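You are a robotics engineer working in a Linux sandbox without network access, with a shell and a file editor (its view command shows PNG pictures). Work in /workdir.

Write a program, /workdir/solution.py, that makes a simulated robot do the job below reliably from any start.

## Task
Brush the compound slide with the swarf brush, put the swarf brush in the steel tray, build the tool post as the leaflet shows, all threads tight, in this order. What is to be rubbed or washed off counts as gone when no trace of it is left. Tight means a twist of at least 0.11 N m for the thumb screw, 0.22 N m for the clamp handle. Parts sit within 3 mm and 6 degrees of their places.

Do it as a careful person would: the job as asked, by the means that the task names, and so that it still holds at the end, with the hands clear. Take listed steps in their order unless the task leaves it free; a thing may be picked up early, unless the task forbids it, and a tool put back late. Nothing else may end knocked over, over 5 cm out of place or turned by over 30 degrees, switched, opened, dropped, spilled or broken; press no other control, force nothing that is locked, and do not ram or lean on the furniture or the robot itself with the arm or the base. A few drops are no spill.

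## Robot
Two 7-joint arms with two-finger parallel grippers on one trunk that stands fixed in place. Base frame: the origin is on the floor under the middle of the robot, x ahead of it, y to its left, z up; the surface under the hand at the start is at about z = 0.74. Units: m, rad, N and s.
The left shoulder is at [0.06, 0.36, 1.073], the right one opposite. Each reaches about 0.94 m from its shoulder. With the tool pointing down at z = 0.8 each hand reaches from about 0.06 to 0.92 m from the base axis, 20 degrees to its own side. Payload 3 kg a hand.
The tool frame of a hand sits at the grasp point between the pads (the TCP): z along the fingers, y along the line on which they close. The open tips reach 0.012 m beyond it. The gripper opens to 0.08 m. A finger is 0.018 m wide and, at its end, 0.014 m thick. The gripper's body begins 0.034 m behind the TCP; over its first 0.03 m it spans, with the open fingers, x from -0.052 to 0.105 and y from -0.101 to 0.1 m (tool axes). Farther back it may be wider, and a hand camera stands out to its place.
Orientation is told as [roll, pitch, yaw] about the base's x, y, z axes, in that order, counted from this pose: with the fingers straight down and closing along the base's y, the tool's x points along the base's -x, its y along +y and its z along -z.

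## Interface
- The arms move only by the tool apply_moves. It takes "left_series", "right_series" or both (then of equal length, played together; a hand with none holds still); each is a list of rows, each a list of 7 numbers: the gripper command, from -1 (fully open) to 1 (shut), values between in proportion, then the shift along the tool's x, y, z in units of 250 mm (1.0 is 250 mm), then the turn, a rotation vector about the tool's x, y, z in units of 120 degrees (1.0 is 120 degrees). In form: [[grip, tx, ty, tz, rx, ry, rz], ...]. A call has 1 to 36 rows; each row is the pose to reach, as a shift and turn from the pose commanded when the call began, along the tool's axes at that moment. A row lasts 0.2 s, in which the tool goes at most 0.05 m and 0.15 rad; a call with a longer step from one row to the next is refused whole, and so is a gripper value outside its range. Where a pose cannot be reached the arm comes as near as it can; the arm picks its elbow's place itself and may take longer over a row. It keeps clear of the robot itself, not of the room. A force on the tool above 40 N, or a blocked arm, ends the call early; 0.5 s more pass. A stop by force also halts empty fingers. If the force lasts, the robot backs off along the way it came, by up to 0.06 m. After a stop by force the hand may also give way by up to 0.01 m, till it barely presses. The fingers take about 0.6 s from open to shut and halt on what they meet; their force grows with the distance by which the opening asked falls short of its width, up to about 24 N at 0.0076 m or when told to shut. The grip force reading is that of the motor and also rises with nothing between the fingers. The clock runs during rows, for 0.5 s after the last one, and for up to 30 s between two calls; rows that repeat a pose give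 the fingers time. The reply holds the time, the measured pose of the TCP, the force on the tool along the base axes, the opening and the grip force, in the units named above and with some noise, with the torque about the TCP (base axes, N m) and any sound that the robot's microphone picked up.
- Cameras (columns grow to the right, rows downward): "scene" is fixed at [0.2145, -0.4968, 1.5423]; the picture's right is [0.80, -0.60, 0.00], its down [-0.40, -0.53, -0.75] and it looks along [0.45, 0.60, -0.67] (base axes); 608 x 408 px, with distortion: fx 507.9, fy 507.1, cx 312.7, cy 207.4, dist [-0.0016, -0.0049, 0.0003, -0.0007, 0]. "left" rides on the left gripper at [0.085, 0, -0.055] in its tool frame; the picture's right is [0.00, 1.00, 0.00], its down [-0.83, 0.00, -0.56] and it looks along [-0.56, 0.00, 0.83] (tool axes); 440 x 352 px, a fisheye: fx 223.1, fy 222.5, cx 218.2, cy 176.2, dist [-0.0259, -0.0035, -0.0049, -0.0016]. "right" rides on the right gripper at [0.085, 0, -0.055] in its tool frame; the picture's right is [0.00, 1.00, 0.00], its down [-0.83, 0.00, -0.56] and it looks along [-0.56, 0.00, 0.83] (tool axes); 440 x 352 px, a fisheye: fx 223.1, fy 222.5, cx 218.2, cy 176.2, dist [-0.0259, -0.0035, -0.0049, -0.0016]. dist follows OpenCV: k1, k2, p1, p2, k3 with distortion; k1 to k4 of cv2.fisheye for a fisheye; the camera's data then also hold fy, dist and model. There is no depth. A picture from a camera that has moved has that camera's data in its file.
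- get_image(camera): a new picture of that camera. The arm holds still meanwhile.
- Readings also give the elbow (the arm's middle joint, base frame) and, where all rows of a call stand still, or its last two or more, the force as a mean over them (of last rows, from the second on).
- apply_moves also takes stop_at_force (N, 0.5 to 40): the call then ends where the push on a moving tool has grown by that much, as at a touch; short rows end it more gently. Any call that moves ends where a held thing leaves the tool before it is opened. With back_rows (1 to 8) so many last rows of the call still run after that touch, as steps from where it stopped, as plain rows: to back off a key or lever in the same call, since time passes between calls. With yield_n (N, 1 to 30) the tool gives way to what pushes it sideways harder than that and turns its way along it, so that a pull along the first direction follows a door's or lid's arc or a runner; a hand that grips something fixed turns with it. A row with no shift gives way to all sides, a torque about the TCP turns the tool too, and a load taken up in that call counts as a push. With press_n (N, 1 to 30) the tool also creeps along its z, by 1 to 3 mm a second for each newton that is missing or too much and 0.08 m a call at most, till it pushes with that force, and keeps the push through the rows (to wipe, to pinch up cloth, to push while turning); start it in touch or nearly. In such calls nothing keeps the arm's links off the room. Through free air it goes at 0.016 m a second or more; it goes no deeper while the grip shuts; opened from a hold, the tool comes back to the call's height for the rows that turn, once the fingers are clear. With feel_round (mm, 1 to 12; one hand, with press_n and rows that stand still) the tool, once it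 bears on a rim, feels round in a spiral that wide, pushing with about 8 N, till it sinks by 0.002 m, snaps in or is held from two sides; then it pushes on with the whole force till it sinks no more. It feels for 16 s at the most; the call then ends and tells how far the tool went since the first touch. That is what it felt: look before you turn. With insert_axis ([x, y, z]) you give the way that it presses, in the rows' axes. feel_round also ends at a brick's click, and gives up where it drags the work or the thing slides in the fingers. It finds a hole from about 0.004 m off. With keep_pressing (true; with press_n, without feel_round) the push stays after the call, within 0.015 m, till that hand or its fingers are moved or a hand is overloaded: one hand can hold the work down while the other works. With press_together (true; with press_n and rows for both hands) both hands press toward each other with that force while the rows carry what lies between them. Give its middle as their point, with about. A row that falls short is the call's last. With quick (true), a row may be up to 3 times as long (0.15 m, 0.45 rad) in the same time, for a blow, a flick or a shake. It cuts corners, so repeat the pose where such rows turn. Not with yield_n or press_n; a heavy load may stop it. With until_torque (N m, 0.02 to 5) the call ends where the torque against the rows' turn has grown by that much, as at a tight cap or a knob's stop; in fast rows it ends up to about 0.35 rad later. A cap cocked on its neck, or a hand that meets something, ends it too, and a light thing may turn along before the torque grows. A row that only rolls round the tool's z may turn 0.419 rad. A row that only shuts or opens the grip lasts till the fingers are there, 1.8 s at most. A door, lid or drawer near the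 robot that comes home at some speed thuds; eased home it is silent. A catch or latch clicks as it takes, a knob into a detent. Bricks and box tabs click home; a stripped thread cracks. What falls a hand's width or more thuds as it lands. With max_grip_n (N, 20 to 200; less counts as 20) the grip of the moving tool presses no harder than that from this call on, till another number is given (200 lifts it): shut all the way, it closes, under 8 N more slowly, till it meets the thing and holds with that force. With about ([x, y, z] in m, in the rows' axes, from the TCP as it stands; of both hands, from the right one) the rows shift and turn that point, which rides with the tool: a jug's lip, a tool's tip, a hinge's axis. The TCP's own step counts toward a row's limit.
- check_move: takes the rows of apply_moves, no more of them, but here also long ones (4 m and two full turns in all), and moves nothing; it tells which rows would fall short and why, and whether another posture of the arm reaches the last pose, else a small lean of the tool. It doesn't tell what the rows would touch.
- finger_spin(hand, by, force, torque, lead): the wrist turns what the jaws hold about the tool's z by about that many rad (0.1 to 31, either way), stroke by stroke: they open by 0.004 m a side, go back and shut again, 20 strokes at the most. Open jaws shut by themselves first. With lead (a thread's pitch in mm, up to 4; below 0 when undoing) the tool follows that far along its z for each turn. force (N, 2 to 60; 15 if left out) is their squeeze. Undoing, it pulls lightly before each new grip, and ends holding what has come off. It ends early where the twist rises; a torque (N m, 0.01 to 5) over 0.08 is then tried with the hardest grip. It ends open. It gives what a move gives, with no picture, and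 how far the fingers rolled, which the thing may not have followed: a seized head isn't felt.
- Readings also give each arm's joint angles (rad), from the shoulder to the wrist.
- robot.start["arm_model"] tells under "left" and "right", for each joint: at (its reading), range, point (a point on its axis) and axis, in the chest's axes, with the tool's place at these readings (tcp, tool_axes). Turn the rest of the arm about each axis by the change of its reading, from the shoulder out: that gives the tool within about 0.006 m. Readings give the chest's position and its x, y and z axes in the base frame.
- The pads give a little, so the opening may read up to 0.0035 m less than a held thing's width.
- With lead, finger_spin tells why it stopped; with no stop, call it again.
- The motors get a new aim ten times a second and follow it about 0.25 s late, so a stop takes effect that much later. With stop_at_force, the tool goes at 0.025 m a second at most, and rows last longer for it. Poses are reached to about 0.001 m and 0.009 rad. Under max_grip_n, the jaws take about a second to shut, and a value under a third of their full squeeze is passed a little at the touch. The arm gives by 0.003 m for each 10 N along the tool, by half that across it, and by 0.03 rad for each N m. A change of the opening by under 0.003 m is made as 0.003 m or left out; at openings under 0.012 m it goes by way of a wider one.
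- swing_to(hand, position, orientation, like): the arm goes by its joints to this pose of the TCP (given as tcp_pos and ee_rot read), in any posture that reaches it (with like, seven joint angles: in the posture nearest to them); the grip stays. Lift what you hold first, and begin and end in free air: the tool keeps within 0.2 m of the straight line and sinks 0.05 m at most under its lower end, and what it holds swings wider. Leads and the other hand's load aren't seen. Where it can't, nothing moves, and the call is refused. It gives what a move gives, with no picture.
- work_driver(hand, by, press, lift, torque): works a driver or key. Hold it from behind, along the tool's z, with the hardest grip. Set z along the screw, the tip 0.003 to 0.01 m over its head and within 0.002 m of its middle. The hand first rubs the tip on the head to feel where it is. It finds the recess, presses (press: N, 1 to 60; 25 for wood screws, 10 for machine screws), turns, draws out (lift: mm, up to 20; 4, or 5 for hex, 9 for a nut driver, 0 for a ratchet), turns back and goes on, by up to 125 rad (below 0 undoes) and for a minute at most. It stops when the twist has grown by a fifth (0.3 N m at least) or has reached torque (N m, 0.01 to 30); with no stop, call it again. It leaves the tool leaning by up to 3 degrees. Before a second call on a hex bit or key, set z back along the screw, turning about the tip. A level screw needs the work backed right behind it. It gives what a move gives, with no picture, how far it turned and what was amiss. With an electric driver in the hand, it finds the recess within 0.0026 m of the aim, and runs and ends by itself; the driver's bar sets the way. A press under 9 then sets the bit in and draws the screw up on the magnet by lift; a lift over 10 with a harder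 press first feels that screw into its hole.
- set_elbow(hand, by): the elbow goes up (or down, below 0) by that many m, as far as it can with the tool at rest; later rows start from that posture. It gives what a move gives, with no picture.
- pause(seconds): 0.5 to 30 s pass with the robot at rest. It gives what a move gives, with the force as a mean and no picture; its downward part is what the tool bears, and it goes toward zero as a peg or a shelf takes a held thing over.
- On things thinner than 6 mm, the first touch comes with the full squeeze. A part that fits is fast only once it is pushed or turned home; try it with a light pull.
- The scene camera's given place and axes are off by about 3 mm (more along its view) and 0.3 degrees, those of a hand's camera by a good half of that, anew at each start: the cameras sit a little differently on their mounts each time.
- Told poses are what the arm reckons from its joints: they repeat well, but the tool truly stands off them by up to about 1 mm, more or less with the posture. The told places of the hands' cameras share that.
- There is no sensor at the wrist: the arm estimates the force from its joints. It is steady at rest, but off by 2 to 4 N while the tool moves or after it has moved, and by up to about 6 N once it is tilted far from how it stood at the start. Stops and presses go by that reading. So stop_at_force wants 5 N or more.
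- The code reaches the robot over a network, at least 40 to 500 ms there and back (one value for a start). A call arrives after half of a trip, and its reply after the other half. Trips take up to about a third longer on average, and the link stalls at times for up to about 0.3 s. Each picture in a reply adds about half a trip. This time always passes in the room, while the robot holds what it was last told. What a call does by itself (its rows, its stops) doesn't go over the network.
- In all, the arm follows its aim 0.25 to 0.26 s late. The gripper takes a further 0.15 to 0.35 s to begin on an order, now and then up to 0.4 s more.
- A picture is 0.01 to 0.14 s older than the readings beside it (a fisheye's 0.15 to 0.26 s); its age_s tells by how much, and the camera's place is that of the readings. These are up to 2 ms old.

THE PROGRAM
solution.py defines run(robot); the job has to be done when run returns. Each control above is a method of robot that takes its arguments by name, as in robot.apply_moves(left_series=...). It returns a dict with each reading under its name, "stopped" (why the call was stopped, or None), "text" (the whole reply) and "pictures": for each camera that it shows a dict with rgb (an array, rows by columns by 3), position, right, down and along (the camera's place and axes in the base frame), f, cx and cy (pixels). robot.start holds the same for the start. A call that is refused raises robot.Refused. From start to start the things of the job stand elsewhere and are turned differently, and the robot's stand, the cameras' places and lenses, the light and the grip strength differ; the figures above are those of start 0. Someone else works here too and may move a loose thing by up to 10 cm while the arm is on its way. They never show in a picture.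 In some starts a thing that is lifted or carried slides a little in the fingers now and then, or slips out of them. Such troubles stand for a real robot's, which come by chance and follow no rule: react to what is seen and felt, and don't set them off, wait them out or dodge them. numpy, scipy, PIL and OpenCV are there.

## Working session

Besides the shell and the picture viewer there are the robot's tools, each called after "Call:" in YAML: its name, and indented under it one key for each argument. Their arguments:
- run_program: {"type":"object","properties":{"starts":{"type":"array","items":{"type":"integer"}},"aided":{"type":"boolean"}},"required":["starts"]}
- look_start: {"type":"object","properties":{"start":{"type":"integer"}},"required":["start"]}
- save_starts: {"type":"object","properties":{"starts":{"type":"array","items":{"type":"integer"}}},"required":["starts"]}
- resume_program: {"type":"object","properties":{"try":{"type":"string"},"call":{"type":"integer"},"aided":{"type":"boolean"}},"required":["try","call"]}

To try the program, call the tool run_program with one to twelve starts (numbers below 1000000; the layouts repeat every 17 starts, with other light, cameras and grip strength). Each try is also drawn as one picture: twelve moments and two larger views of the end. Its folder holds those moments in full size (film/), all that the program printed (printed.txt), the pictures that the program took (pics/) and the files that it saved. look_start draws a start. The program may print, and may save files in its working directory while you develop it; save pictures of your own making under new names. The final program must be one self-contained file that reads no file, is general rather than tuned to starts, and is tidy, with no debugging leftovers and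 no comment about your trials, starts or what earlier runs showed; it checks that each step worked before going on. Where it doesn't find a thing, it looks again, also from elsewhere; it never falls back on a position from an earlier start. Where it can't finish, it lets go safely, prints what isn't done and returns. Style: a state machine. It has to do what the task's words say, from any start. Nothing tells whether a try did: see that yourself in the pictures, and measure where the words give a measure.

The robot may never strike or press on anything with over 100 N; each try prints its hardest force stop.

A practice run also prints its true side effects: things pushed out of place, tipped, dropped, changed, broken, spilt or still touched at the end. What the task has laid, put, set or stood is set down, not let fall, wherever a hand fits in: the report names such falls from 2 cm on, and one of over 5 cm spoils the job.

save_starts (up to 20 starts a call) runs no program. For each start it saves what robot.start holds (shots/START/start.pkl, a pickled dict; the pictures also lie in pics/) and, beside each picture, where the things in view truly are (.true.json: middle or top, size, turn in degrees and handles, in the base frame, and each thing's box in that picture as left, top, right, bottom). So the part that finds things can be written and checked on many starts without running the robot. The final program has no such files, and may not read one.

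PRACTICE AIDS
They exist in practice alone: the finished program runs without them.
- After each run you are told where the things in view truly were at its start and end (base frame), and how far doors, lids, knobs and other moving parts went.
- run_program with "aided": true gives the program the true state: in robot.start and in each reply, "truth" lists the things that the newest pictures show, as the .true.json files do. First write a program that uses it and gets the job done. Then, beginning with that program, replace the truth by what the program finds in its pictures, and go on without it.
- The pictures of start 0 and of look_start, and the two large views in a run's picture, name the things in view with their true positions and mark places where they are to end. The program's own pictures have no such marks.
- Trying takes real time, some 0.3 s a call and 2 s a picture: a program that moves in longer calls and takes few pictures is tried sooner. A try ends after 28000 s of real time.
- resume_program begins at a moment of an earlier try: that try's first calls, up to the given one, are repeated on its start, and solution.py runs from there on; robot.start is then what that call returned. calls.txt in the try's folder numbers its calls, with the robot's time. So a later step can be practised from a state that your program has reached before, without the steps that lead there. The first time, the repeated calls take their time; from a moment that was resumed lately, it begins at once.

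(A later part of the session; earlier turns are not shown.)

```bash
cd /workdir; cat src/a*.py; cat tools/dev.py; cat tools/plan.py
```

```text
"""Brush the compound slide, put the brush in the tray and build the four-way tool post.

Lengths are in mm and angles in degrees, except where they pass to or from the robot.
A pose is a 4 x 4 matrix; most helpers also take stacks of poses.
"""
import itertools
from collections import Counter
from contextlib import suppress
from dataclasses import dataclass, replace
from enum import Enum
from functools import cache, cached_property

import cv2
import numpy as np
from scipy import ndimage
from scipy.spatial.transform import Rotation

inv = np.linalg.inv
UP = np.array([0.0, 0.0, 1.0])


class Setback(Exception):
    """A step did not work out; looking again and trying anew may help."""


# ---------------------------------------------------------------- geometry

def shift(x=0.0, y=0.0, z=0.0):
    pose = np.eye(4)
    pose[:3, 3] = x, y, z
    return pose


def spin(vector):
    """The pose that turns by a rotation vector in radians."""
    pose = np.eye(4)
    pose[:3, :3] = Rotation.from_rotvec(vector).as_matrix()
    return pose


def turn(axis, degrees):
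    return spin(np.eye(3)['xyz'.index(axis)] * np.radians(degrees))


def apply(pose, points):
    return np.asarray(points, float) @ np.swapaxes(pose[..., :3, :3], -1, -2) + pose[..., None, :3, 3]


def point_in(pose, point):
    return pose[..., :3, :3] @ np.asarray(point, float) + pose[..., :3, 3]


def nudged(pose, step):
    """The pose shifted by step[:3] and turned about its own origin by step[3:] (radians)."""
    result = spin(step[3:]) @ pose
    result[:3, 3] = pose[:3, 3] + step[:3]
    return result


def step_between(start, end):
    return np.r_[end[:3, 3] - start[:3, 3], Rotation.from_matrix(end[:3, :3] @ start[:3, :3].T).as_rotvec()]


def twirled(pose, point, degrees):
    """The pose turned about the vertical through a point."""
    return shift(*point) @ turn('z', degrees) @ shift(*-point) @ pose


def dot(first, second):
    return np.einsum('...i,...i', first, second)


def norm(vectors):
    return np.sqrt(dot(vectors, vectors))


def unit(vectors):
    return vectors / (norm(vectors)[..., None] + 1e-12)


def angle_between(first, second):
    return np.degrees(np.arccos(np.clip(dot(unit(first), unit(second)), -1, 1)))


def heading(pose):
    return np.degrees(np.arctan2(pose[1, 0], pose[0, 0]))


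def ticks(half, spacing):
    """Evenly spread middles of the pieces of [-half, half]."""
    count = max(1, round(2 * half / spacing))
    return (np.arange(count) + 0.5) * 2 * half / count - half


def circle(radius, spacing):
    angles = ticks(np.pi, min(spacing / radius, 0.55))
    return np.stack([np.cos(angles), np.sin(angles), 0 * angles], 1)


# ---------------------------------------------------------------- shapes

@dataclass
class Shape:
    """A block, a rod along its z or a ball, with round holes (x, y, radius) through its z faces."""
    form: str
    pose: np.ndarray
    half: np.ndarray
    look: str
    holes: tuple = ()

    def moved(self, pose):
        return Shape(self.form, pose @ self.pose, self.half, self.look, self.holes)

    def corners(self):
        return apply(self.pose, np.array(list(itertools.product((-1, 1), repeat=3))) * self.half)

    def creases(self, spacing):
        """Rows of point, tangent and the two face normals along the sharp edges."""
        rows, axes = [], np.eye(3)
        if self.form == 'block':
            for i, a, b in itertools.product(range(3), (-1, 1), (-1, 1)):
                first, second = a * axes[i - 1], b * axes[i - 2]
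                rows += [((first + second) * self.half + t * axes[i], axes[i], first, second)
                         for t in ticks(self.half[i], spacing)]
        for face in (UP, -UP):
            if self.form == 'rod':
                rows += [((out + face) * self.half, np.cross(UP, out), out, face)
                         for out in circle(self.half[0], spacing)]
            for x, y, radius in self.holes:
                rows += [((x, y, 0) + out * radius + face * self.half, np.cross(UP, out), face, face)
                         for out in circle(radius, spacing)]
        return self._placed(np.reshape(rows, (-1, 4, 3)))

    def limbs(self, eye, spacing):
        """Rows like those of creases where a round surface turns away from the eye."""
        eye, radius = point_in(inv(self.pose), eye), self.half[0]
        toward = eye * (1, 1, self.form == 'ball')
        if self.form == 'block' or norm(toward) <= radius:
            return np.zeros((0, 4, 3))
        cosine, toward = radius / norm(toward), unit(toward)
        side = unit(np.cross(toward + (1e-6, 0, 0), UP))
        if self.form == 'rod':
            outs = cosine * toward + np.sqrt(1 - cosine ** 2) * np.array([side, -side])
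            rows = [(out * radius + t * UP, UP, out + toward, out - toward)
                    for out in outs for t in ticks(self.half[2], spacing)]
        else:
            ring = circle(radius, spacing) @ [side, np.cross(toward, side), toward]
            rows = [(out * radius, np.cross(toward, out), out + toward, out - toward)
                    for out in cosine * toward + np.sqrt(1 - cosine ** 2) * ring]
        return self._placed(np.array(rows))

    def skin(self, spacing):
        """Rows of point and normal all over the surface; a normal is as long as its patch is large."""
        rows, axes, (radius, _, height) = [], np.eye(3), self.half
        if self.form == 'ball':
            rings = [(np.sqrt(1 - z * z), z) for z in ticks(1, spacing / radius)]
            outs = [out * wide + z * UP for wide, z in rings for out in circle(radius, spacing)]
            rows = [(out * radius, out * 4 * np.pi * radius ** 2 / len(outs)) for out in outs]
        elif self.form == 'rod':
            spots = list(itertools.product(circle(radius, spacing), ticks(height, spacing)))
            rows = [(out * radius + z * UP, out * 4 * np.pi * radius * height / len(spots)) for out, z in spots]
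        for i in {'block': (0, 1, 2), 'rod': (2,), 'ball': ()}[self.form]:
            spots = list(itertools.product(ticks(self.half[i - 2], spacing), ticks(self.half[i - 1], spacing)))
            area = 4 * self.half[i - 1] * self.half[i - 2] / len(spots)
            for (u, v), sign in itertools.product(spots, (-1, 1)):
                if self.form == 'block' or np.hypot(u, v) < radius:
                    rows.append((u * axes[i - 2] + v * axes[i - 1] + sign * axes[i] * self.half, sign * area * axes[i]))
        return self._placed(np.reshape(rows, (-1, 2, 3)))

    def looks_at(self, points):
        """The look of points on the surface: the mouth of a hole is just a shade."""
        local, looks = apply(inv(self.pose), points), np.full(len(points), self.look, object)
        for x, y, radius in self.holes:
            looks[np.hypot(local[:, 0] - x, local[:, 1] - y) < radius] = 'shade'
        return looks.astype(str)

    def _placed(self, rows):
        rows = rows @ self.pose[:3, :3].T
        rows[:, 0] += self.pose[:3, 3]
        return rows

    def span(self, origins, directions):
        """How far along each ray the shape begins and ends; it is missed where the end comes first."""
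        start = (origins - self.pose[:3, 3]) @ self.pose[:3, :3]
        way = directions @ self.pose[:3, :3] + 1e-9
        near, far = -np.inf, np.inf
        for i in {'block': (0, 1, 2), 'rod': (2,), 'ball': ()}[self.form]:
            middle, width = -start[..., i] / way[..., i], np.abs(self.half[i] / way[..., i])
            near, far = np.maximum(near, middle - width), np.minimum(far, middle + width)
        if self.form != 'block':
            curved = np.array([1.0, 1.0, self.form == 'ball'])
            a, b, c = (way * way) @ curved, (way * start) @ curved, (start * start) @ curved - self.half[0] ** 2
            square = b * b - a * c
            width = np.where(square > 0, np.sqrt(np.abs(square)), -np.inf)
            near, far = np.maximum(near, (-b - width) / a), np.minimum(far, (-b + width) / a)
        return near, far

    def distance(self, points):
        """Distance from the surface, below zero inside."""
        local = np.abs((points - self.pose[:3, 3]) @ self.pose[:3, :3])
        if self.form == 'ball':
            return norm(local) - self.half[0]
        beyond = local - self.half
        if self.form == 'rod':
            beyond = np.stack([np.hypot(local[..., 0], local[..., 1]) - self.half[0], beyond[..., 2]], -1)
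        return norm(np.maximum(beyond, 0)) + np.minimum(beyond.max(-1), 0)


def block(xs, ys, zs, look, holes=()):
    limits = np.array([xs, ys, zs], float)
    middle = limits.mean(1)
    holes = tuple((x - middle[0], y - middle[1], radius) for x, y, radius in holes)
    return Shape('block', shift(*middle), np.abs(limits[:, 1] - middle), look, holes)


def rod(start, end, radius, look, bore=0.0):
    start, end = np.array(start, float), np.array(end, float)
    pose = shift(*(start + end) / 2)
    pose[:3, :3] = Rotation.align_vectors([end - start], [UP])[0].as_matrix()
    return Shape('rod', pose, np.array([radius, radius, norm(end - start) / 2]), look, ((0, 0, bore),) if bore else ())


def post(zs, radius, look, bore=0.0, at=(0, 0)):
    return rod((*at, zs[0]), (*at, zs[1]), radius, look, bore)


def flanks(outline, zs, look):
    """Blocks along both sides of an outline, which is given as pairs of x and half the width."""
    shapes = []
    for ((x0, y0), (x1, y1)), side in itertools.product(zip(outline, outline[1:]), (-1, 1)):
        along = shift(x0, side * y0) @ turn('z', side * np.degrees(np.arctan2(y1 - y0, x1 - x0)))
        shapes.append(block((0, np.hypot(x1 - x0, y1 - y0)), (0, -side * 1.4 * min(y0, y1)), zs, look).moved(along))
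    return shapes


def ball(middle, radius, look):
    return Shape('ball', shift(*middle), np.full(3, float(radius)), look)
import sys,glob,pickle,json,time,os
exec(''.join(open(f).read() for f in sorted(glob.glob('/workdir/src/[a-y]_*.py'))))
np.set_printoptions(precision=2,suppress=True,linewidth=170)
def grid(ims,n):
    ims=list(ims); h=max(i.shape[0] for i in ims); w=max(i.shape[1] for i in ims)
    ims=[np.pad(i,((0,h-i.shape[0]),(0,w-i.shape[1]),(0,0))) for i in ims]
    while len(ims)%n: ims.append(ims[0]*0)
    return np.vstack([np.hstack(ims[i:i+n]) for i in range(0,len(ims),n)])
def save(im,name='a'): cv2.imwrite(f'/workdir/view/{name}.png',np.ascontiguousarray(np.clip(im,0,255).astype(np.uint8)[:,:,::-1]))
CAM=np.eye(4); CAM[:3,3]=85,0,-55; _a=np.radians(34.2); CAM[:3,:3]=np.array([[0,1,0],[-np.cos(_a),0,-np.sin(_a)],[-np.sin(_a),0,np.cos(_a)]]).T
def mkview(p,lens,opening=80):
    v=View(p,lens,None); v.hand=Thing(hand_kind(opening),v.told@inv(CAM)); v.raw=p['rgb']; return v
def loadpic(f):
    p=json.load(open(f.replace('.png','.json'))); p['rgb']=cv2.imread(f)[:,:,::-1].copy(); return p
def survey(L):
    yc,d=pickle.load(open(f'/workdir/data/L{L}.pkl','rb'))
    lenses={s:Lens(p) for s,p,t in d[:2]}
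    truth={}
    for s,p,t in d:
        for x in (t['things'] if isinstance(t,dict) else t):
            if 'centre' in x: truth[(x['name'],tuple(np.round(x['centre'],2)))]=x
    return yc*1000,lenses,[mkview(p,lenses[s]) for s,p,t in d],list(truth.values())
def overlay(v,things,scene=None,centre=None,half=40,scale=4,edges=False):
    scene=things if scene is None else scene
    if centre is None: x0,y0,w,h=0,0,440,352
    else:
        c=v.project(np.array(centre,float)); x0,y0=int(c[0])-half,int(c[1])-half; w=h=2*half
    M=np.array([[scale,0,-x0*scale+scale/2-.5],[0,scale,-y0*scale+scale/2-.5]],float)
    im=cv2.warpAffine(getattr(v,'raw',v.rgb).astype(np.uint8),M,(int(w*scale),int(h*scale)),flags=cv2.INTER_CUBIC)
    for t in things:
        if t is v.hand:
            P=np.concatenate([s.creases(2)[:,0] for s in t.shapes()])
        else: P=find_edges(v,t,scene,2).points
        for u in v.project(P)@M[:,:2].T+M[:,2]: cv2.circle(im,(int(u[0]*8),int(u[1]*8)),8 if scale>2 else 4,(0,255,255),-1,cv2.LINE_AA,3)
    return im
from scipy.spatial import cKDTree
def shapefit(build,p,cases,reach=3,sigma=1.5,pose_slack=None):
    """one GN step on the dict of params p; cases = [(thing, views, scene)]; poses are marginalised"""
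    names=list(p); K=build(p); Ks=[build({**p,n:p[n]+1e-3}) for n in names]
    H=np.eye(len(names))/sigma**2; b=np.zeros(len(names))
    for thing,views,scene in cases:
        thing.kind=K; A=[];E=[]
        for v in views:
            e=find_edges(v,thing,scene,reach)
            if not len(e.points): continue
            o=thing.outline(v.eye)[:,0]; idx=cKDTree(o).query(e.points)[1]; J=[]
            for k in Ks:
                o2=Thing(k,thing.pose).outline(v.eye)[:,0]
                J.append(np.sum((o2-o)[idx]*e.slopes,1)/1e-3 if len(o2)==len(o) else np.zeros(len(idx)))
            J=np.array(J).T; J[np.abs(J)>20]=0
            A.append(np.c_[J,e.slopes,np.cross(e.points-thing.place,e.slopes)]); E.append(e)
        if not A: continue
        A=np.concatenate(A); e=Edges(*(np.concatenate([getattr(x,n) for x in E]) for n in Edges.__annotations__))
        t,s=e.match(np.zeros(len(A)),reach*0.45); W=A.T*s/4; h=W@A; g=W@t; n=len(names)
        h[n:,n:]+=np.diag(1/(LEVEL if pose_slack is None else pose_slack)**2); S=h[:n,n:]@inv(h[n:,n:]); H+=h[:n,:n]-S@h[n:,:n]; b+=g[:n]-S@g[n:]
    d=np.linalg.solve(H,b); return {n:p[n]+x for n,x in zip(names,d)},np.sqrt(np.diag(inv(H)))
def show(p): print({k:round(float(v),1) for k,v in p.items()})
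def staged(L):
    yc,lenses,views,truth=survey(L)
    slide=Thing(SLIDE,shift(770,yc+20,781)@turn('z',90) if L!=6 else shift(834,yc+17,781)@turn('z',35))
    oth=[Thing(TRAY,shift(745,yc+322,755)),Thing(BRUSH,shift(660,yc+155,768)@turn('z',-90)),Thing(BLUE_TOOL,shift(780,yc+232,768)),Thing(RED_TOOL,shift(785,yc-200,768)@turn('z',180)),Thing(WASHER,shift(660,yc-258,764))]
    if L not in(7,11,13,15): oth.append(Thing(HANDLE,shift(767,yc-275,773)))
    board=Thing(BOARD,shift(745,yc,755))
    fit({board:LEVEL,slide:LEVEL,**{l:MOUNT*1.5 for l in lenses.values()}},views,oth,(8,5,3,2))
    return yc,lenses,views,truth,board,slide,oth
NAMES={'steel tray':'tray','blue turning tool':'blue tool','red turning tool':'red tool'}
MID={'thumb screw':(0,0,-15),'compound slide':(-60,0,22.3),'tray':(0,0,9),'swarf brush':(-30,0,0),'blue tool':(3,0,0),'red tool':(3,0,0),'clamp handle':(33,0,9)}
def compare(t,truth):
    c=point_in(t.pose,MID.get(t.kind.name,(0,0,0))); best=None
    for x in truth:
        if NAMES.get(x['name'],x['name'])==t.kind.name and 'centre' in x:
            e=c-np.array(x['centre'])*1000
            if best is None or norm(e)<norm(best[0]): best=(e,angle_between(t.pose[:3,2],UP)-x['tilt'],x)
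    return best

def overview(L):
    s=pickle.load(open(f'/workdir/shots/{L}/start.pkl','rb'))
    vs=[mkview(s['pictures'][k],Lens(s['pictures'][k])) for k in('left','right')]
    pose,c=best_rectangle(vs,(1,1,-2),block((-140,140),(-360,285),(-15,0),'board'),spread_over(range(600,900,14),range(-350,350,14),755,range(-16,17,4)))
    board=Thing(BOARD,pose); o=fit({board:LEVEL,**{v.lens:MOUNT for v in vs}},vs,[],(10,6,3))
    pose,c2=best_rectangle(vs,(0,0,1),LEAFLET.shapes[0],board.pose@spread_over(range(150,300,12),range(-300,300,12),-15,range(-20,21,4)))
    lf=Thing(LEAFLET,pose); o2=fit({lf:LEVEL*2},vs,[board],(10,6,3))
    return board,lf
KINDS={k.name:k for k in (TABLE,LEAFLET,BOARD,TRAY,SLIDE,BRUSH,PIN,SLEEVE,TURRET,RED_TOOL,BLUE_TOOL,SCREW,WASHER,COLLAR,HANDLE)}
def loaded(L):
    yc,lenses,views,truth=survey(L); ths,lp=pickle.load(open('/workdir/data/found.pkl','rb'))[L]
    for k in lp: lenses[k].pose=lp[k]
    return views,truth,[Thing(KINDS[n],p) for n,p in ths]
def near(views,c,n): 
    vs=[v for v in views if v.shows(np.array([c]),[])[0]]
    return sorted(vs,key=lambda v:norm(v.eye-c))[:n]
def label(im,t):
    im=np.ascontiguousarray(im); cv2.putText(im,str(t),(2,14),0,0.45,(255,255,255),1); return im
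def trace(*a): 
    if TRACE: print(*[np.round(x,2) if isinstance(x,(np.ndarray,float)) else x for x in a])
TRACE=True
class FakeRobot:
    def __init__(s,L): s.start=pickle.load(open(f'/workdir/shots/{L}/start.pkl','rb'))
def bench_of(L):
    views,truth,sc=loaded(L); b=Bench(sc[0],sc[2]); b.things=sc[3:]; r=FakeRobot(L)
    return b,[Arm(r,'left'),Arm(r,'right')]
def offered(*a): pass
def seen(*a): pass
def swarfed(*a): pass
def notes(t): return t
import builtins; builtins._G=globals()
_SHARED = {f'k{k.name}': k for k in globals().copy().values() if isinstance(k, Kind)} | {f's{i}': s for i, s in enumerate(SEATS)}
def state(run,n):
    u=pickle.Unpickler(open(f'/workdir/runs/{run}/state{n:04d}.pkl','rb')); u.persistent_load=lambda n: None if n=='robot' else _SHARED[n]
    job=Job.__new__(Job); d,name=u.load(); job.__dict__.update(d); return job
def pics(run,job,a,b):
    out=[]; f=open(f'/workdir/runs/{run}/views.pkl','rb')
    while f.peek(1):
        m=pickle.load(f)
        if a<=m['n']<=b:
            v=View.__new__(View); v.lens=job.arms[m['side']=='right'].lens; v.hand=Thing(hand_kind(m['opening']),m['hand']); v.told=m['told']; v.rgb=cv2.imdecode(m['rgb'],1).astype(np.float32); v.n=m['n']; v.colours=None; v.m=m; out.append(v)
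    return out
exec(open('/workdir/tools/dev.py').read())
TRACE=False
nod=lambda *s: np.zeros(s)
def one(L):
    b,arms=bench_of(L); out=[]; t0=time.time()
    def bring(th,goal,keep=False):
        s=th.kind.name.split()[-1 if th.kind not in(RED_TOOL,BLUE_TOOL) else 0][:3]+':'; p0=point_in(inv(b.board.pose),th.place).round().astype(int).tolist()
        try:
            for hop in range(4):
                T=b.terrain(th); R=Route(th.kind,goal,b.stops(th,T),T,arms,nod)
                p=R.pick(th); arm,G,hand,w=p.arm,inv(p.hold),p.hand,p.width; arm.load=th; arm.hold=inv(G); arm.width=w; arm.square=True
                c=appraise(hand[None],np.array([w]),T,[arm])[0][0,0]
                d=R.drop(arm); place,pose=d.place,d.local; th.pose=place.anchor.pose@pose; h2=th.pose@G; arm.load=None
                c2=appraise(h2[None],np.array([w]),T,[arm])[0][0,0]
                s+=f"{arm.side[0]}{angle_between(hand[:3,2],-UP):.0f}/{angle_between(h2[:3,2],-UP):.0f}"+(f"({c:.0f},{c2:.0f})" if max(c,c2)>3 else '')+('' if w==PINCHES[th.kind][0].width else f'w{w:.0f}')+('' if R.grasps is grasps_of(th.kind) else f'AWK{R.grasps.costs[np.argmin(np.abs(R.grasps.poses-G).sum((1,2)))]:.1f}')+(f'^{d.lift}' if d.lift else '')+('' if place is goal else '>S>' if place.catches else '>F>')
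                if place is goal: break
        except Setback as e: s+='FAIL'+str(e)[:8]+str(p0); th.pose=goal.anchor.pose@goal.poses[0]
        out.append(s)
    br=b.the(BRUSH); p=br.pose; bring(br,b.sweep(b.terrain(br))); br.pose=p; bring(br,b.tray_place())
    for seat in SEATS:
        th=b.spare(seat.kind)[0]; bring(th,b.goal(seat)); b.fitted[seat]=th
        if seat.kind is TURRET: th.pose=b.seat_pose(seat)
        if seat.twist:
            T=b.terrain(th); t=Table(Place(th,SPINS,threaded=True),grasps_of(th.kind),T,arms); c,i=cheapest((t.costs+grasps_of(th.kind).costs[:,None])[:,:,:(1 if seat.kind is HANDLE else 24)])
            out[-1]+=f'[{t.runs[i]*15}@{angle_between(t.hands[i[1:]][:3,2],-UP):.0f},{c:.0f}]'; th.pose=b.seat_pose(seat)
    print(f'L{L} {time.time()-t0:.0f}s',' '.join(out),flush=True)
from multiprocessing import Pool
cv2.setNumThreads(1)
t=time.time(); print({k.name:len(grasps_of(k).poses) for k in PINCHES},time.time()-t)
Pool(2).map(one,list(map(int,sys.argv[1].split(','))) if len(sys.argv)>1 else range(17),1)
```

```bash
cd /workdir; ls runs | tail -20; cat /tmp/x5.py; cat /tmp/hub.py; cat /tmp/sk.py
```

```text
031_start35
031_start36
031_start38
032_start40
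032_start41
032_start42
032_start45
032_start46
032_start47
032_start48
032_start49
033_start37
033_start39
033_start57
033_start65
034_start37
034_start39
034_start57
034_start65
035_start65
def _rel(arm, screw):
    arm.view(); c = screw.place
    xs = [x for x in _D['truth'] if x['name'] == 'thumb screw']
    x = min(xs, key=lambda x: norm((np.array(x['centre']) * 1000 - c)[:2]))
    t = next((y for y in _D['truth'] if y['name'] == 'tool turret'), {'yaw': np.nan})
    return f"rel {(x['yaw'] - t['yaw']) % 360} tur {t['yaw']} {x['centre']}"

def experiment(job):
    seat = SEATS[5]; screw = job.bench.fitted[seat]
    pick, run = job.reach_fitted(screw, job.doubt, threaded=True); arm = pick.arm; mid = screw.place
    def rel(*a): trace(*a, _rel(arm, screw), 'F', arm.force, 'T', arm.torque)
    def back(): arm.set_opening(pick.opening); arm.move(pick.hand)
    def undo(a=35):
        arm.set_opening(pick.opening); arm.move(twirled(pick.hand, mid, -a)); arm.set_opening(0); arm.move(pick.hand); arm.set_opening(pick.opening); rel('undone')
    rel('start')
    trace([x for x in _D['truth'] if x['name'] == 'thumb screw'][0])
    r = arm.robot.apply_moves(**{f'{arm.side}_series': [[1, 0, 0, 0, 0, 0, 0]] * 3}); arm.read(r); arm.asked = 0; trace('finger force', r[f'{arm.side}_finger_force'], arm.opening, arm.force)
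    for dz in (-2, -4, -6, -8, -10):
        arm.play([shift(z=dz) @ pick.hand] * 4, stop_at_force=38); trace('pushed', dz, (arm.pose - pick.hand)[:3, 3], arm.force)
        if arm.stopped or (arm.pose - pick.hand)[2, 3] < -3: break
    arm.play([shift(z=-1) @ pick.hand] * 2); back()
    for pace in (3, 8, 21, 21, 23.9):
        undo(); arm.set_opening(0); arm.play(spiral(pick.hand, mid, 90 if pace < 23 else 95, 0, pace)); t = arm.torque[2]; arm.set_opening(pick.opening); rel('pace', pace, 'held', t - arm.torque[2]); back()
    for k in range(2):
        arm.set_opening(0); arm.play(spiral(pick.hand, mid, 90, 0, 21)); arm.set_opening(pick.opening); rel('again'); back()
    for k in range(2):
        try:
            arm.set_opening(0); p = arm.aim @ arm.offset; arm.play([p @ turn('z', 45), p @ turn('z', 90), p @ turn('z', 90)], quick=True); arm.set_opening(pick.opening); rel('quick')
        except Setback as e: trace(e)
        back()
    for k in range(6):
        arm.play(spiral(pick.hand, mid, 90, 0, 9), [0] * 20); o = arm.opening; arm.set_opening(pick.opening); rel('impact', o); back()
    undo()
    top = shift(z=16.5) @ pick.hand
    for opening in (14, 10):
        arm.move(shift(z=4) @ top); arm.set_opening(opening); arm.move(top)
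        for n in (5, 10, 15, 20, 25, 30, 30) if opening == 14 else (30, 30):
            arm.play([top] * 14 + spiral(top, mid, 90, 0, 8), press_n=n); f, z = arm.force, (arm.pose - top)[2, 3]
            arm.aim = arm.told; arm.play([shift(z=12) @ arm.pose] * 3); arm.aim = arm.told; rel('top', opening, n, f, z, arm.stopped); arm.play(arm.path([shift(z=6) @ top])); arm.play(arm.path([top]));arm.play(arm.path([top]))
    arm.move(shift(z=20) @ top)
exec(open('/workdir/tools/dev.py').read())
TRACE=False
for L in (0,3,6,9):
    b,arms=bench_of(L)
    for seat in SEATS:
        th=b.spare(seat.kind)[0]; b.fitted[seat]=th; th.pose=b.seat_pose(seat)
    g=grasps_of(HANDLE); T=b.terrain(th); print(L,th.place)
    ang=np.degrees(np.arcsin(np.abs(g.poses[:,0,1]).clip(0,1)))
    for lim in (1,40,91):
        up=(g.poses[:,2,2]<-0.78)&(g.widths==28)&(ang<lim); G=Grasps(g.poses[up],g.widths[up],g.costs[up])
        t=Table(Place(th,SPINS,threaded=True),G,T,arms); c=t.costs+G.costs[:,None]; out=[]
        for k in range(0,24,2):
            cc,i=cheapest(c[...,k]); out.append(f'{cc:.1f}:{t.runs[i+(k,)]*15}@{angle_between(G.poses[i[1]][:3,2],-UP):.0f}p{ang[i[1]]:.0f}z{G.poses[i[1]][2,3]:.0f}')
        print(lim,len(G.poses),' '.join(out))
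exec(open('/workdir/tools/dev.py').read())
nod=lambda *s: np.zeros(s)
for run,n in (('034_start37',441),('034_start37',295),('034_start65',372),('034_start57',526)):
    j=state(run,n); j=j[0] if isinstance(j,tuple) else j
    b=j.bench; th=b.spare(SCREW)[0]; seat=j.step.seat; T=b.terrain(th)
    print(run,n,th.place,'shank heading',np.degrees(np.arctan2(-th.pose[1,2],-th.pose[0,2])))
    R=Route(SCREW,b.goal(seat),b.stops(th,T),T,j.arms,nod)
    for skew in (0,15,-15,30,-30):
        t=Table(Place(th,symmetries(SCREW)),R.grasps,T,j.arms,skew); c=t.costs+R.flaws[...,None]
        out=[f'min {c.min():.1f}']
        for name,on in (('direct',R.arrival),('any',R.onward[0])):
            k,i=cheapest(c+on[...,None]); H=t.hands[i[1:]]; out.append(f"{name} {k:.1f} (own {c[i]:.1f} flaw {R.flaws[i[:2]]:.1f} w{R.grasps.widths[i[1]]} tilt {angle_between(H[:3,2],-UP):.0f})")
        print('  ',skew,*out)
```

```bash
cd /workdir; cut -c1-170 runs/035_start65/log.txt | head -36; grep -n "CLAMP" -A60 runs/034_start65/log.txt | grep "stroke\|seat" | cut -c1-150 | head -50
```

```text
[765 0s] plan stroke left 3.71 tilt 0.05 run 90 opening 31.1 [-0.  0.  3.] 180.0
[770 1721s] reached  [-0.44  0.21 -0.68]
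[771 1721s] start rel 292.0 tur -97.0 [0.751, 0.161, 0.825] F [ 1.6 -2.4 -0.5] T [0.15 0.14 0.16]
[771 1721s] {'name': 'thumb screw', 'centre': [0.79, 0.111, 0.825], 'size': [0.018, 0.018, 0.042], 'yaw': 122.0, 'tilt': 0, 'foot_top_z': [0.804, 0.846]}
[772 1722s] finger force 21.4 17.0 [ 1.2 -2.7 -0.1]
[773 1724s] pushed -2 [-0.56 -0.35 -0.58] [-0.5 -1.7  3.4]
[774 1725s] pushed -4 [-0.46 -0.35 -0.58] [-2.4 -1.1  6.6]
[775 1727s] pushed -6 [-0.46 -0.35 -0.68] [-4.3 -0.4 10.4]
[776 1728s] pushed -8 [-0.26 -0.35 -0.78] [-5.6  0.1 13.5]
[777 1730s] pushed -10 [-0.06 -0.35 -1.38] [-6.2  0.3 14. ]
[786 1741s] undone rel 323.0 tur -96.0 [0.751, 0.16, 0.825] F [ 1.4 -2.1  0.3] T [0.22 0.13 0.1 ]
[790 1751s] pace 3 held 0.2 rel 287.0 tur -97.0 [0.751, 0.161, 0.825] F [ 1.5 -2.6 -0.3] T [ 0.31  0.1  -0.02]
[798 1764s] undone rel 319.0 tur -95.0 [0.75, 0.16, 0.825] F [-0.4 -1.6  0.6] T [ 0.14 -0.03  0.2 ]
[802 1770s] pace 8 held 0.2 rel 291.0 tur -97.0 [0.751, 0.161, 0.825] F [-0.8 -1.3 -1.3] T [ 0.26 -0.11  0.01]
[810 1783s] undone rel 323.0 tur -96.0 [0.751, 0.16, 0.825] F [ 1.3 -1.5 -0.1] T [0.17 0.1  0.05]
[814 1788s] pace 21 held 0.1 rel 293.0 tur -97.0 [0.751, 0.161, 0.825] F [ 0.6 -1.9 -0.7] T [0.27 0.08 0.16]
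[822 1801s] undone rel 324.0 tur -96.0 [0.751, 0.16, 0.825] F [ 0.9 -1.4  0.3] T [0.15 0.11 0.11]
[826 1806s] pace 21 held 0.08 rel 293.0 tur -97.0 [0.752, 0.161, 0.825] F [ 0.7 -2.5 -0.6] T [0.21 0.11 0.09]
[834 1819s] undone rel 324.0 tur -96.0 [0.751, 0.16, 0.825] F [ 0.6 -2.1  0.6] T [ 0.21 -0.07  0.02]
[838 1823s] pace 23.9 held 0.12 rel 293.0 tur -96.0 [0.751, 0.161, 0.825] F [ 0.5 -0.7 -0.1] T [0.1  0.16 0.11]
[844 1833s] again rel 290.0 tur -96.0 [0.751, 0.161, 0.825] F [ 1.9 -1.7 -0.8] T [0.22 0.3  0.09]
[850 1842s] again rel 288.0 tur -97.0 [0.751, 0.161, 0.825] F [ 0.  -3.2  0.6] T [ 0.25 -0.02  0.01]
[853 1848s] a move was refused: row 1 steps farther than a row can; nothing moved
[856 1852s] a move was refused: row 1 steps farther than a row can; nothing moved
[861 1859s] impact 17.3 rel 285.0 tur -97.0 [0.751, 0.161, 0.825] F [ 1.6 -1.8 -0.1] T [ 0.25 -0.01  0.15]
[866 1868s] impact 17.3 rel 283.0 tur -97.0 [0.751, 0.161, 0.825] F [ 1.8 -1.3 -0.7] T [0.09 0.17 0.1 ]
[871 1877s] impact 17.3 rel 282.0 tur -97.0 [0.751, 0.161, 0.825] F [ 0.5 -1.1  0. ] T [0.01 0.03 0.16]
[876 1886s] impact 17.3 rel 281.0 tur -97.0 [0.751, 0.161, 0.825] F [-0.5 -2.2 -0.2] T [ 0.08 -0.06  0.06]
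[881 1896s] impact 17.3 rel 280.0 tur -97.0 [0.751, 0.161, 0.825] F [-0.1 -2.2  0.4] T [0.26 0.05 0.12]
[886 1905s] impact 17.3 rel 280.0 tur -97.0 [0.751, 0.161, 0.825] F [ 0.9 -2.1 -2.3] T [0.28 0.08 0.08]
[894 1918s] undone rel 291.0 tur -94.0 [0.75, 0.16, 0.825] F [ 1.3 -1.2 -1. ] T [0.11 0.09 0.09]
[899 1929s]    lag [-0.2  1.4 -3.7  0.   0.   0. ]
[900 1929s] top 14 5 [-1.  -2.8  3.4] -1.68 None rel 291.0 tur -95.0 [0.75, 0.16, 0.825] F [ 1.6 -2.4  0. ] T [0.21 0.17 0.06]
[905 1942s]    lag [-1.1  4.3 -7.7  0.   0.   0. ]
[906 1942s] top 14 10 [-0.3 -5.5  9.6] -1.98 None rel 291.0 tur -95.0 [0.75, 0.16, 0.825] F [ 0.3 -1.3 -0.4] T [ 0.1  -0.05 -0.02]
[911 1955s]    lag [-1.1  5.3 -9.8  0.   0.   0. ]
798-[1017 2231s] plan stroke left 2.92 tilt 0.07 run 180 opening 41.1 [-0.    0.   -2.25] 180.0
801-[1025 2260s] stroke 0.22 180 180.21 torque [0.27 0.   0.19] force [-3.8 -4.8  0.3] 
806-[1031 2270s] seat clamp handle 0.7 0.5 [ 0.07  0.04  0.42 -0.05 -0.07 -0.02]
808-[1031 2270s] plan stroke left 0.92 tilt 0.09 run 180 opening 41.1 [-0.    0.    3.25] 0.0
811-[1039 2295s] stroke 0.22 180 180.09 torque [ 0.25 -0.03  0.2 ] force [-3.5 -1.7  1.7] 
814-[1043 2300s] seat clamp handle 0.59 0.37 [-0.07 -0.22  0.24 -0.42  0.2   0.06]
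816-[1043 2300s] plan stroke left 0.92 tilt 0.1 run 180 opening 41.1 [-0.    0.   -2.25] 180.0
819-[1051 2327s] stroke 0.22 180 180.09 torque [0.18 0.06 0.1 ] force [-2.6 -0.2  0.1] 
822-[1055 2332s] seat clamp handle 0.7 0.51 [ 0.03  0.02  0.55  0.04 -0.01  0.14]
824-[1055 2332s] plan stroke left 0.92 tilt 0.11 run 180 opening 41.1 [-0.    0.    3.25] 0.0
827-[1063 2357s] stroke 0.22 180 180.09 torque [0.14 0.   0.12] force [-5.3 -1.9  1.3] 
830-[1067 2363s] seat clamp handle 0.61 0.36 [-0.09 -0.2   0.28 -0.33  0.11 -0.83]
832-[1067 2363s] plan stroke left 0.92 tilt 0.13 run 180 opening 41.1 [-0.    0.   -0.75] 180.0
835-[1075 2388s] stroke 0.22 180 179.86 torque [ 0.01 -0.04  0.07] force [-4.6 -0.5 -0.1] 
838-[1079 2394s] seat clamp handle 0.71 0.49 [-0.02  0.17  0.57 -0.04 -0.04  0.03]
840-[1079 2394s] plan stroke left 0.92 tilt 0.14 run 180 opening 41.1 [-0.    0.    3.25] 0.0
844-[1086 2415s] stroke 0.22 180 41.6 torque [0.12 0.12 0.  ] force [ 0.7 -1.7 -0.9] STOP
847-[1090 2420s] seat clamp handle 0.58 0.34 [-0.01  0.18 -0.5   0.26 -0.12  0.04]
849-[1090 2420s] plan stroke left 1.16 tilt 0.14 run 180 opening 41.1 [0.   0.   4.25] 35.0
852-[1097 2446s] stroke 0.22 180 180.21 torque [0.22 0.04 0.07] force [ 0.2 -3.2 -0.6] 
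855-[1101 2451s] seat clamp handle 0.71 0.54 [-0.11  0.06  0.43  0.03 -0.36 -1.95]
857-[1101 2451s] plan stroke left 1.16 tilt 0.14 run 180 opening 41.1 [-0.   -0.    1.25] -145.0
```

```bash
cd /workdir; cp -r src /tmp/src_c11; export OMP_NUM_THREADS=1 OPENBLAS_NUM_THREADS=1; (time python3 tools/plan.py) > /tmp/plan_before.txt 2>&1; sort -V /tmp/plan_before.txt | cut -c1-420
```

```text
L0 68s bru:l12/18 bru:l1/0 pin:l0/0 sle:r30/30 tur:l5/5 red:r12/12 blu:l2/0 scr:l10/11w12>F>l28/52[90@0,2] scr:l42/11(3,0)w12AWK5.0>F>l28/52[90@0,2] scr:l22/60(4,2)[90@0,2] scr:r14/37[90@0,2] was:l4/0 col:l20/20 han:r27/30[180@0,1]
L1 45s bru:l12/18 bru:l0/0 pin:r20/20>S>l0/0 sle:r30/30 tur:l0/0 red:r12/12 blu:l1/0 scr:r35/45[90@0,2] scr:r60/40w8>F>l28/52[90@0,2] scr:l13/37[90@0,2] scr:l60/40w8>F>r20/60[90@0,2] was:l3/0 col:l0/0 han:r27/30[180@0,1]
L2 45s bru:l12/18 bru:l1/0 pin:l60/30(3,0)AWK2.6>F>l0/0 sle:l0/0 tur:l0/0 red:r5/5 blu:l12/12 scr:l21/60[90@0,2] scr:r20/60[90@5,2] scr:r11/37[90@0,2] scr:r8/37[90@0,2] was:l8/5 col:l5/5 han:r17/20[180@5,1]
L3 62s bru:l21/10 bru:l2/0 pin:r12/12 sle:r12/12 tur:l12/12 red:r5/5 blu:l12/12 scr:r26/25(4,0)>F>r20/60[90@0,2] scr:r21/60[75@20,2] scr:r29/52[90@30,2] scr:r60/20(inf,0)AWK2.1[90@0,2] was:r3/0 col:r30/30(2,4) han:r4/0[180@0,1]
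L4 63s bru:l6/25 bru:l1/0 pin:l0/0 sle:r30/30 tur:l0/0 red:r12/12 blu:l1/0 scr:l28/52[90@0,2] scr:r13/11w12>F>l28/52[90@0,2] scr:r28/45[90@0,2] scr:l17/37[90@0,2] was:l4/0 col:r20/20AWK2.5>S>l12/12 han:r27/30[180@0,1]
L5 64s bru:l13/18 bru:l6/5 pin:l20/20(1,3) sle:l30/30 tur:l5/5 red:r12/12 blu:l0/0 scr:r20/60[90@0,2] scr:l20/10w12>F>l28/52[90@0,2] scr:r65/45(4,1)AWK0.2[90@0,2] scr:r21/60[90@0,2] was:l2/0 col:l0/0 han:r26/30[180@0,1]
L6 46s bru:l13/18 bru:l2/0 pin:r30/30>F>l12/12 sle:l30/30 tur:l12/12 red:l12/12 blu:l13/12 scr:r8/5>F>l20/60[90@0,4] scr:l20/60[30@12,5] scr:l28/52[90@30,2] scr:r49/60[90@0,2] was:l8/5 col:l60/30(3,4) han:l34/37[120@20,2]
L7 74s bru:l12/18 bru:l1/0 pin:l12/12 sle:r30/30 tur:l0/0 red:r12/12 blu:l1/0 scr:l28/52[90@0,2] scr:l28/52[90@0,2] scr:l21/10w12>F>l28/52[90@0,2] scr:l19/11w12>F>l20/60[90@0,2] was:l3/0 col:l12/12 han:r12/3>F>l30/60[180@0,1]
L8 64s bru:l12/18 bru:l2/0 pin:l20/20(0,3) sle:l31/60 tur:l0/0 red:r12/12 blu:l0/0 scr:r30/52[90@0,2] scr:r36/45AWK1.8[90@0,2] scr:l20/60[90@0,2] scr:l4/45[90@0,2] was:l4/0 col:l0/0 han:r26/30[180@0,1]
L9 44s bru:l20/10 bru:l1/0 pin:r20/20(0,3) sle:r12/12 tur:l0/0 red:r12/12 blu:l12/12 scr:l20/60[90@0,2] scr:r21/60AWK1.9[90@20,2] scr:r29/52[90@0,2] scr:l18/10>F>l20/60[90@0,2] was:r2/5 col:r38/12 han:r17/20[180@0,1]
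L10 61s bru:l13/18 bru:l1/0 pin:l0/0 sle:r30/30 tur:l5/5 red:r20/20 blu:l1/0 scr:r14/10>F>r20/60[90@0,2] scr:r20/60[90@0,2] scr:l20/60[90@0,2] scr:l20/60AWK0.2[90@0,2] was:l3/0 col:l0/0 han:r27/30[180@0,1]
L11 49s bru:l31/0 bru:l1/0 pin:r12/12 sle:r12/12 tur:l20/20 red:r12/12 blu:l13/12 scr:r20/60[90@0,2] scr:r19/10w12>F>r28/52[75@20,2] scr:r21/60[60@12,2] scr:r20/60[90@0,2] was:r3/0 col:r0/0 han:r32/60[180@0,1]
L12 41s bru:l21/10 bru:l1/0 pin:r20/20(0,3) sle:l0/0 tur:l12/12 red:r12/12 blu:l12/12 scr:r21/60[90@0,2] scr:r21/60[90@20,2] scr:r51/60[90@0,2] scr:r20/60[90@0,2] was:r3/5 col:l45/45>F>l0/0 han:r17/20[180@0,1]
L13 78s bru:l13/18 bru:l1/0 pin:l0/0 sle:r30/30 tur:l6/12 red:r12/12 blu:l12/12 scr:l21/60[90@0,2] scr:r28/52[75@5,2] scr:r16/11w12>F>r28/52[90@0,2] scr:r25/25AWK1.6>F>r28/52[90@0,2] was:l7/5 col:r20/20 han:r43/52[180@0,1]
L14 70s bru:l13/18 bru:l1/0 pin:l0/0 sle:r30/30 tur:l0/0 red:r12/12 blu:l0/0 scr:r27/11w12>F>l28/52[90@0,2] scr:l11/10>F>l28/52[90@0,2] scr:l15/45[90@0,2] scr:l43/37AWK0.4[90@0,2] was:l3/0 col:r30/60>S>l12/12 han:r26/30[180@0,1]
L15 56s bru:l12/18 bru:l1/0 pin:r0/0>S>l0/0 sle:r30/30 tur:l0/0 red:r5/5 blu:l12/12 scr:r10/10>F>r20/60[90@0,2] scr:r20/60[90@5,2] scr:l5/5>F>l20/60[90@0,2] scr:l11/37[90@0,2] was:l7/5 col:r20/20 han:r32/60[180@0,1]
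L16 48s bru:l12/18 bru:l1/0 pin:l20/20(1,3) sle:l0/0 tur:l0/0 red:r12/12 blu:l0/0 scr:r11/10>F>r20/60[90@0,2] scr:r20/60[90@0,2] scr:l15/10>F>l28/52[90@0,2] scr:r20/60[90@0,2] was:l3/0 col:r0/0>S>l12/12 han:r26/30[180@0,1]
real	8m17.032s
sys	1m18.181s
user	14m48.501s
{'swarf brush': 803, 'index pin': 576, 'centre sleeve': 1139, 'tool turret': 294, 'red tool': 672, 'blue tool': 672, 'thumb screw': 747, 'thrust washer': 126, 'spacing collar': 857, 'clamp handle': 4050} 5.187166452407837
```

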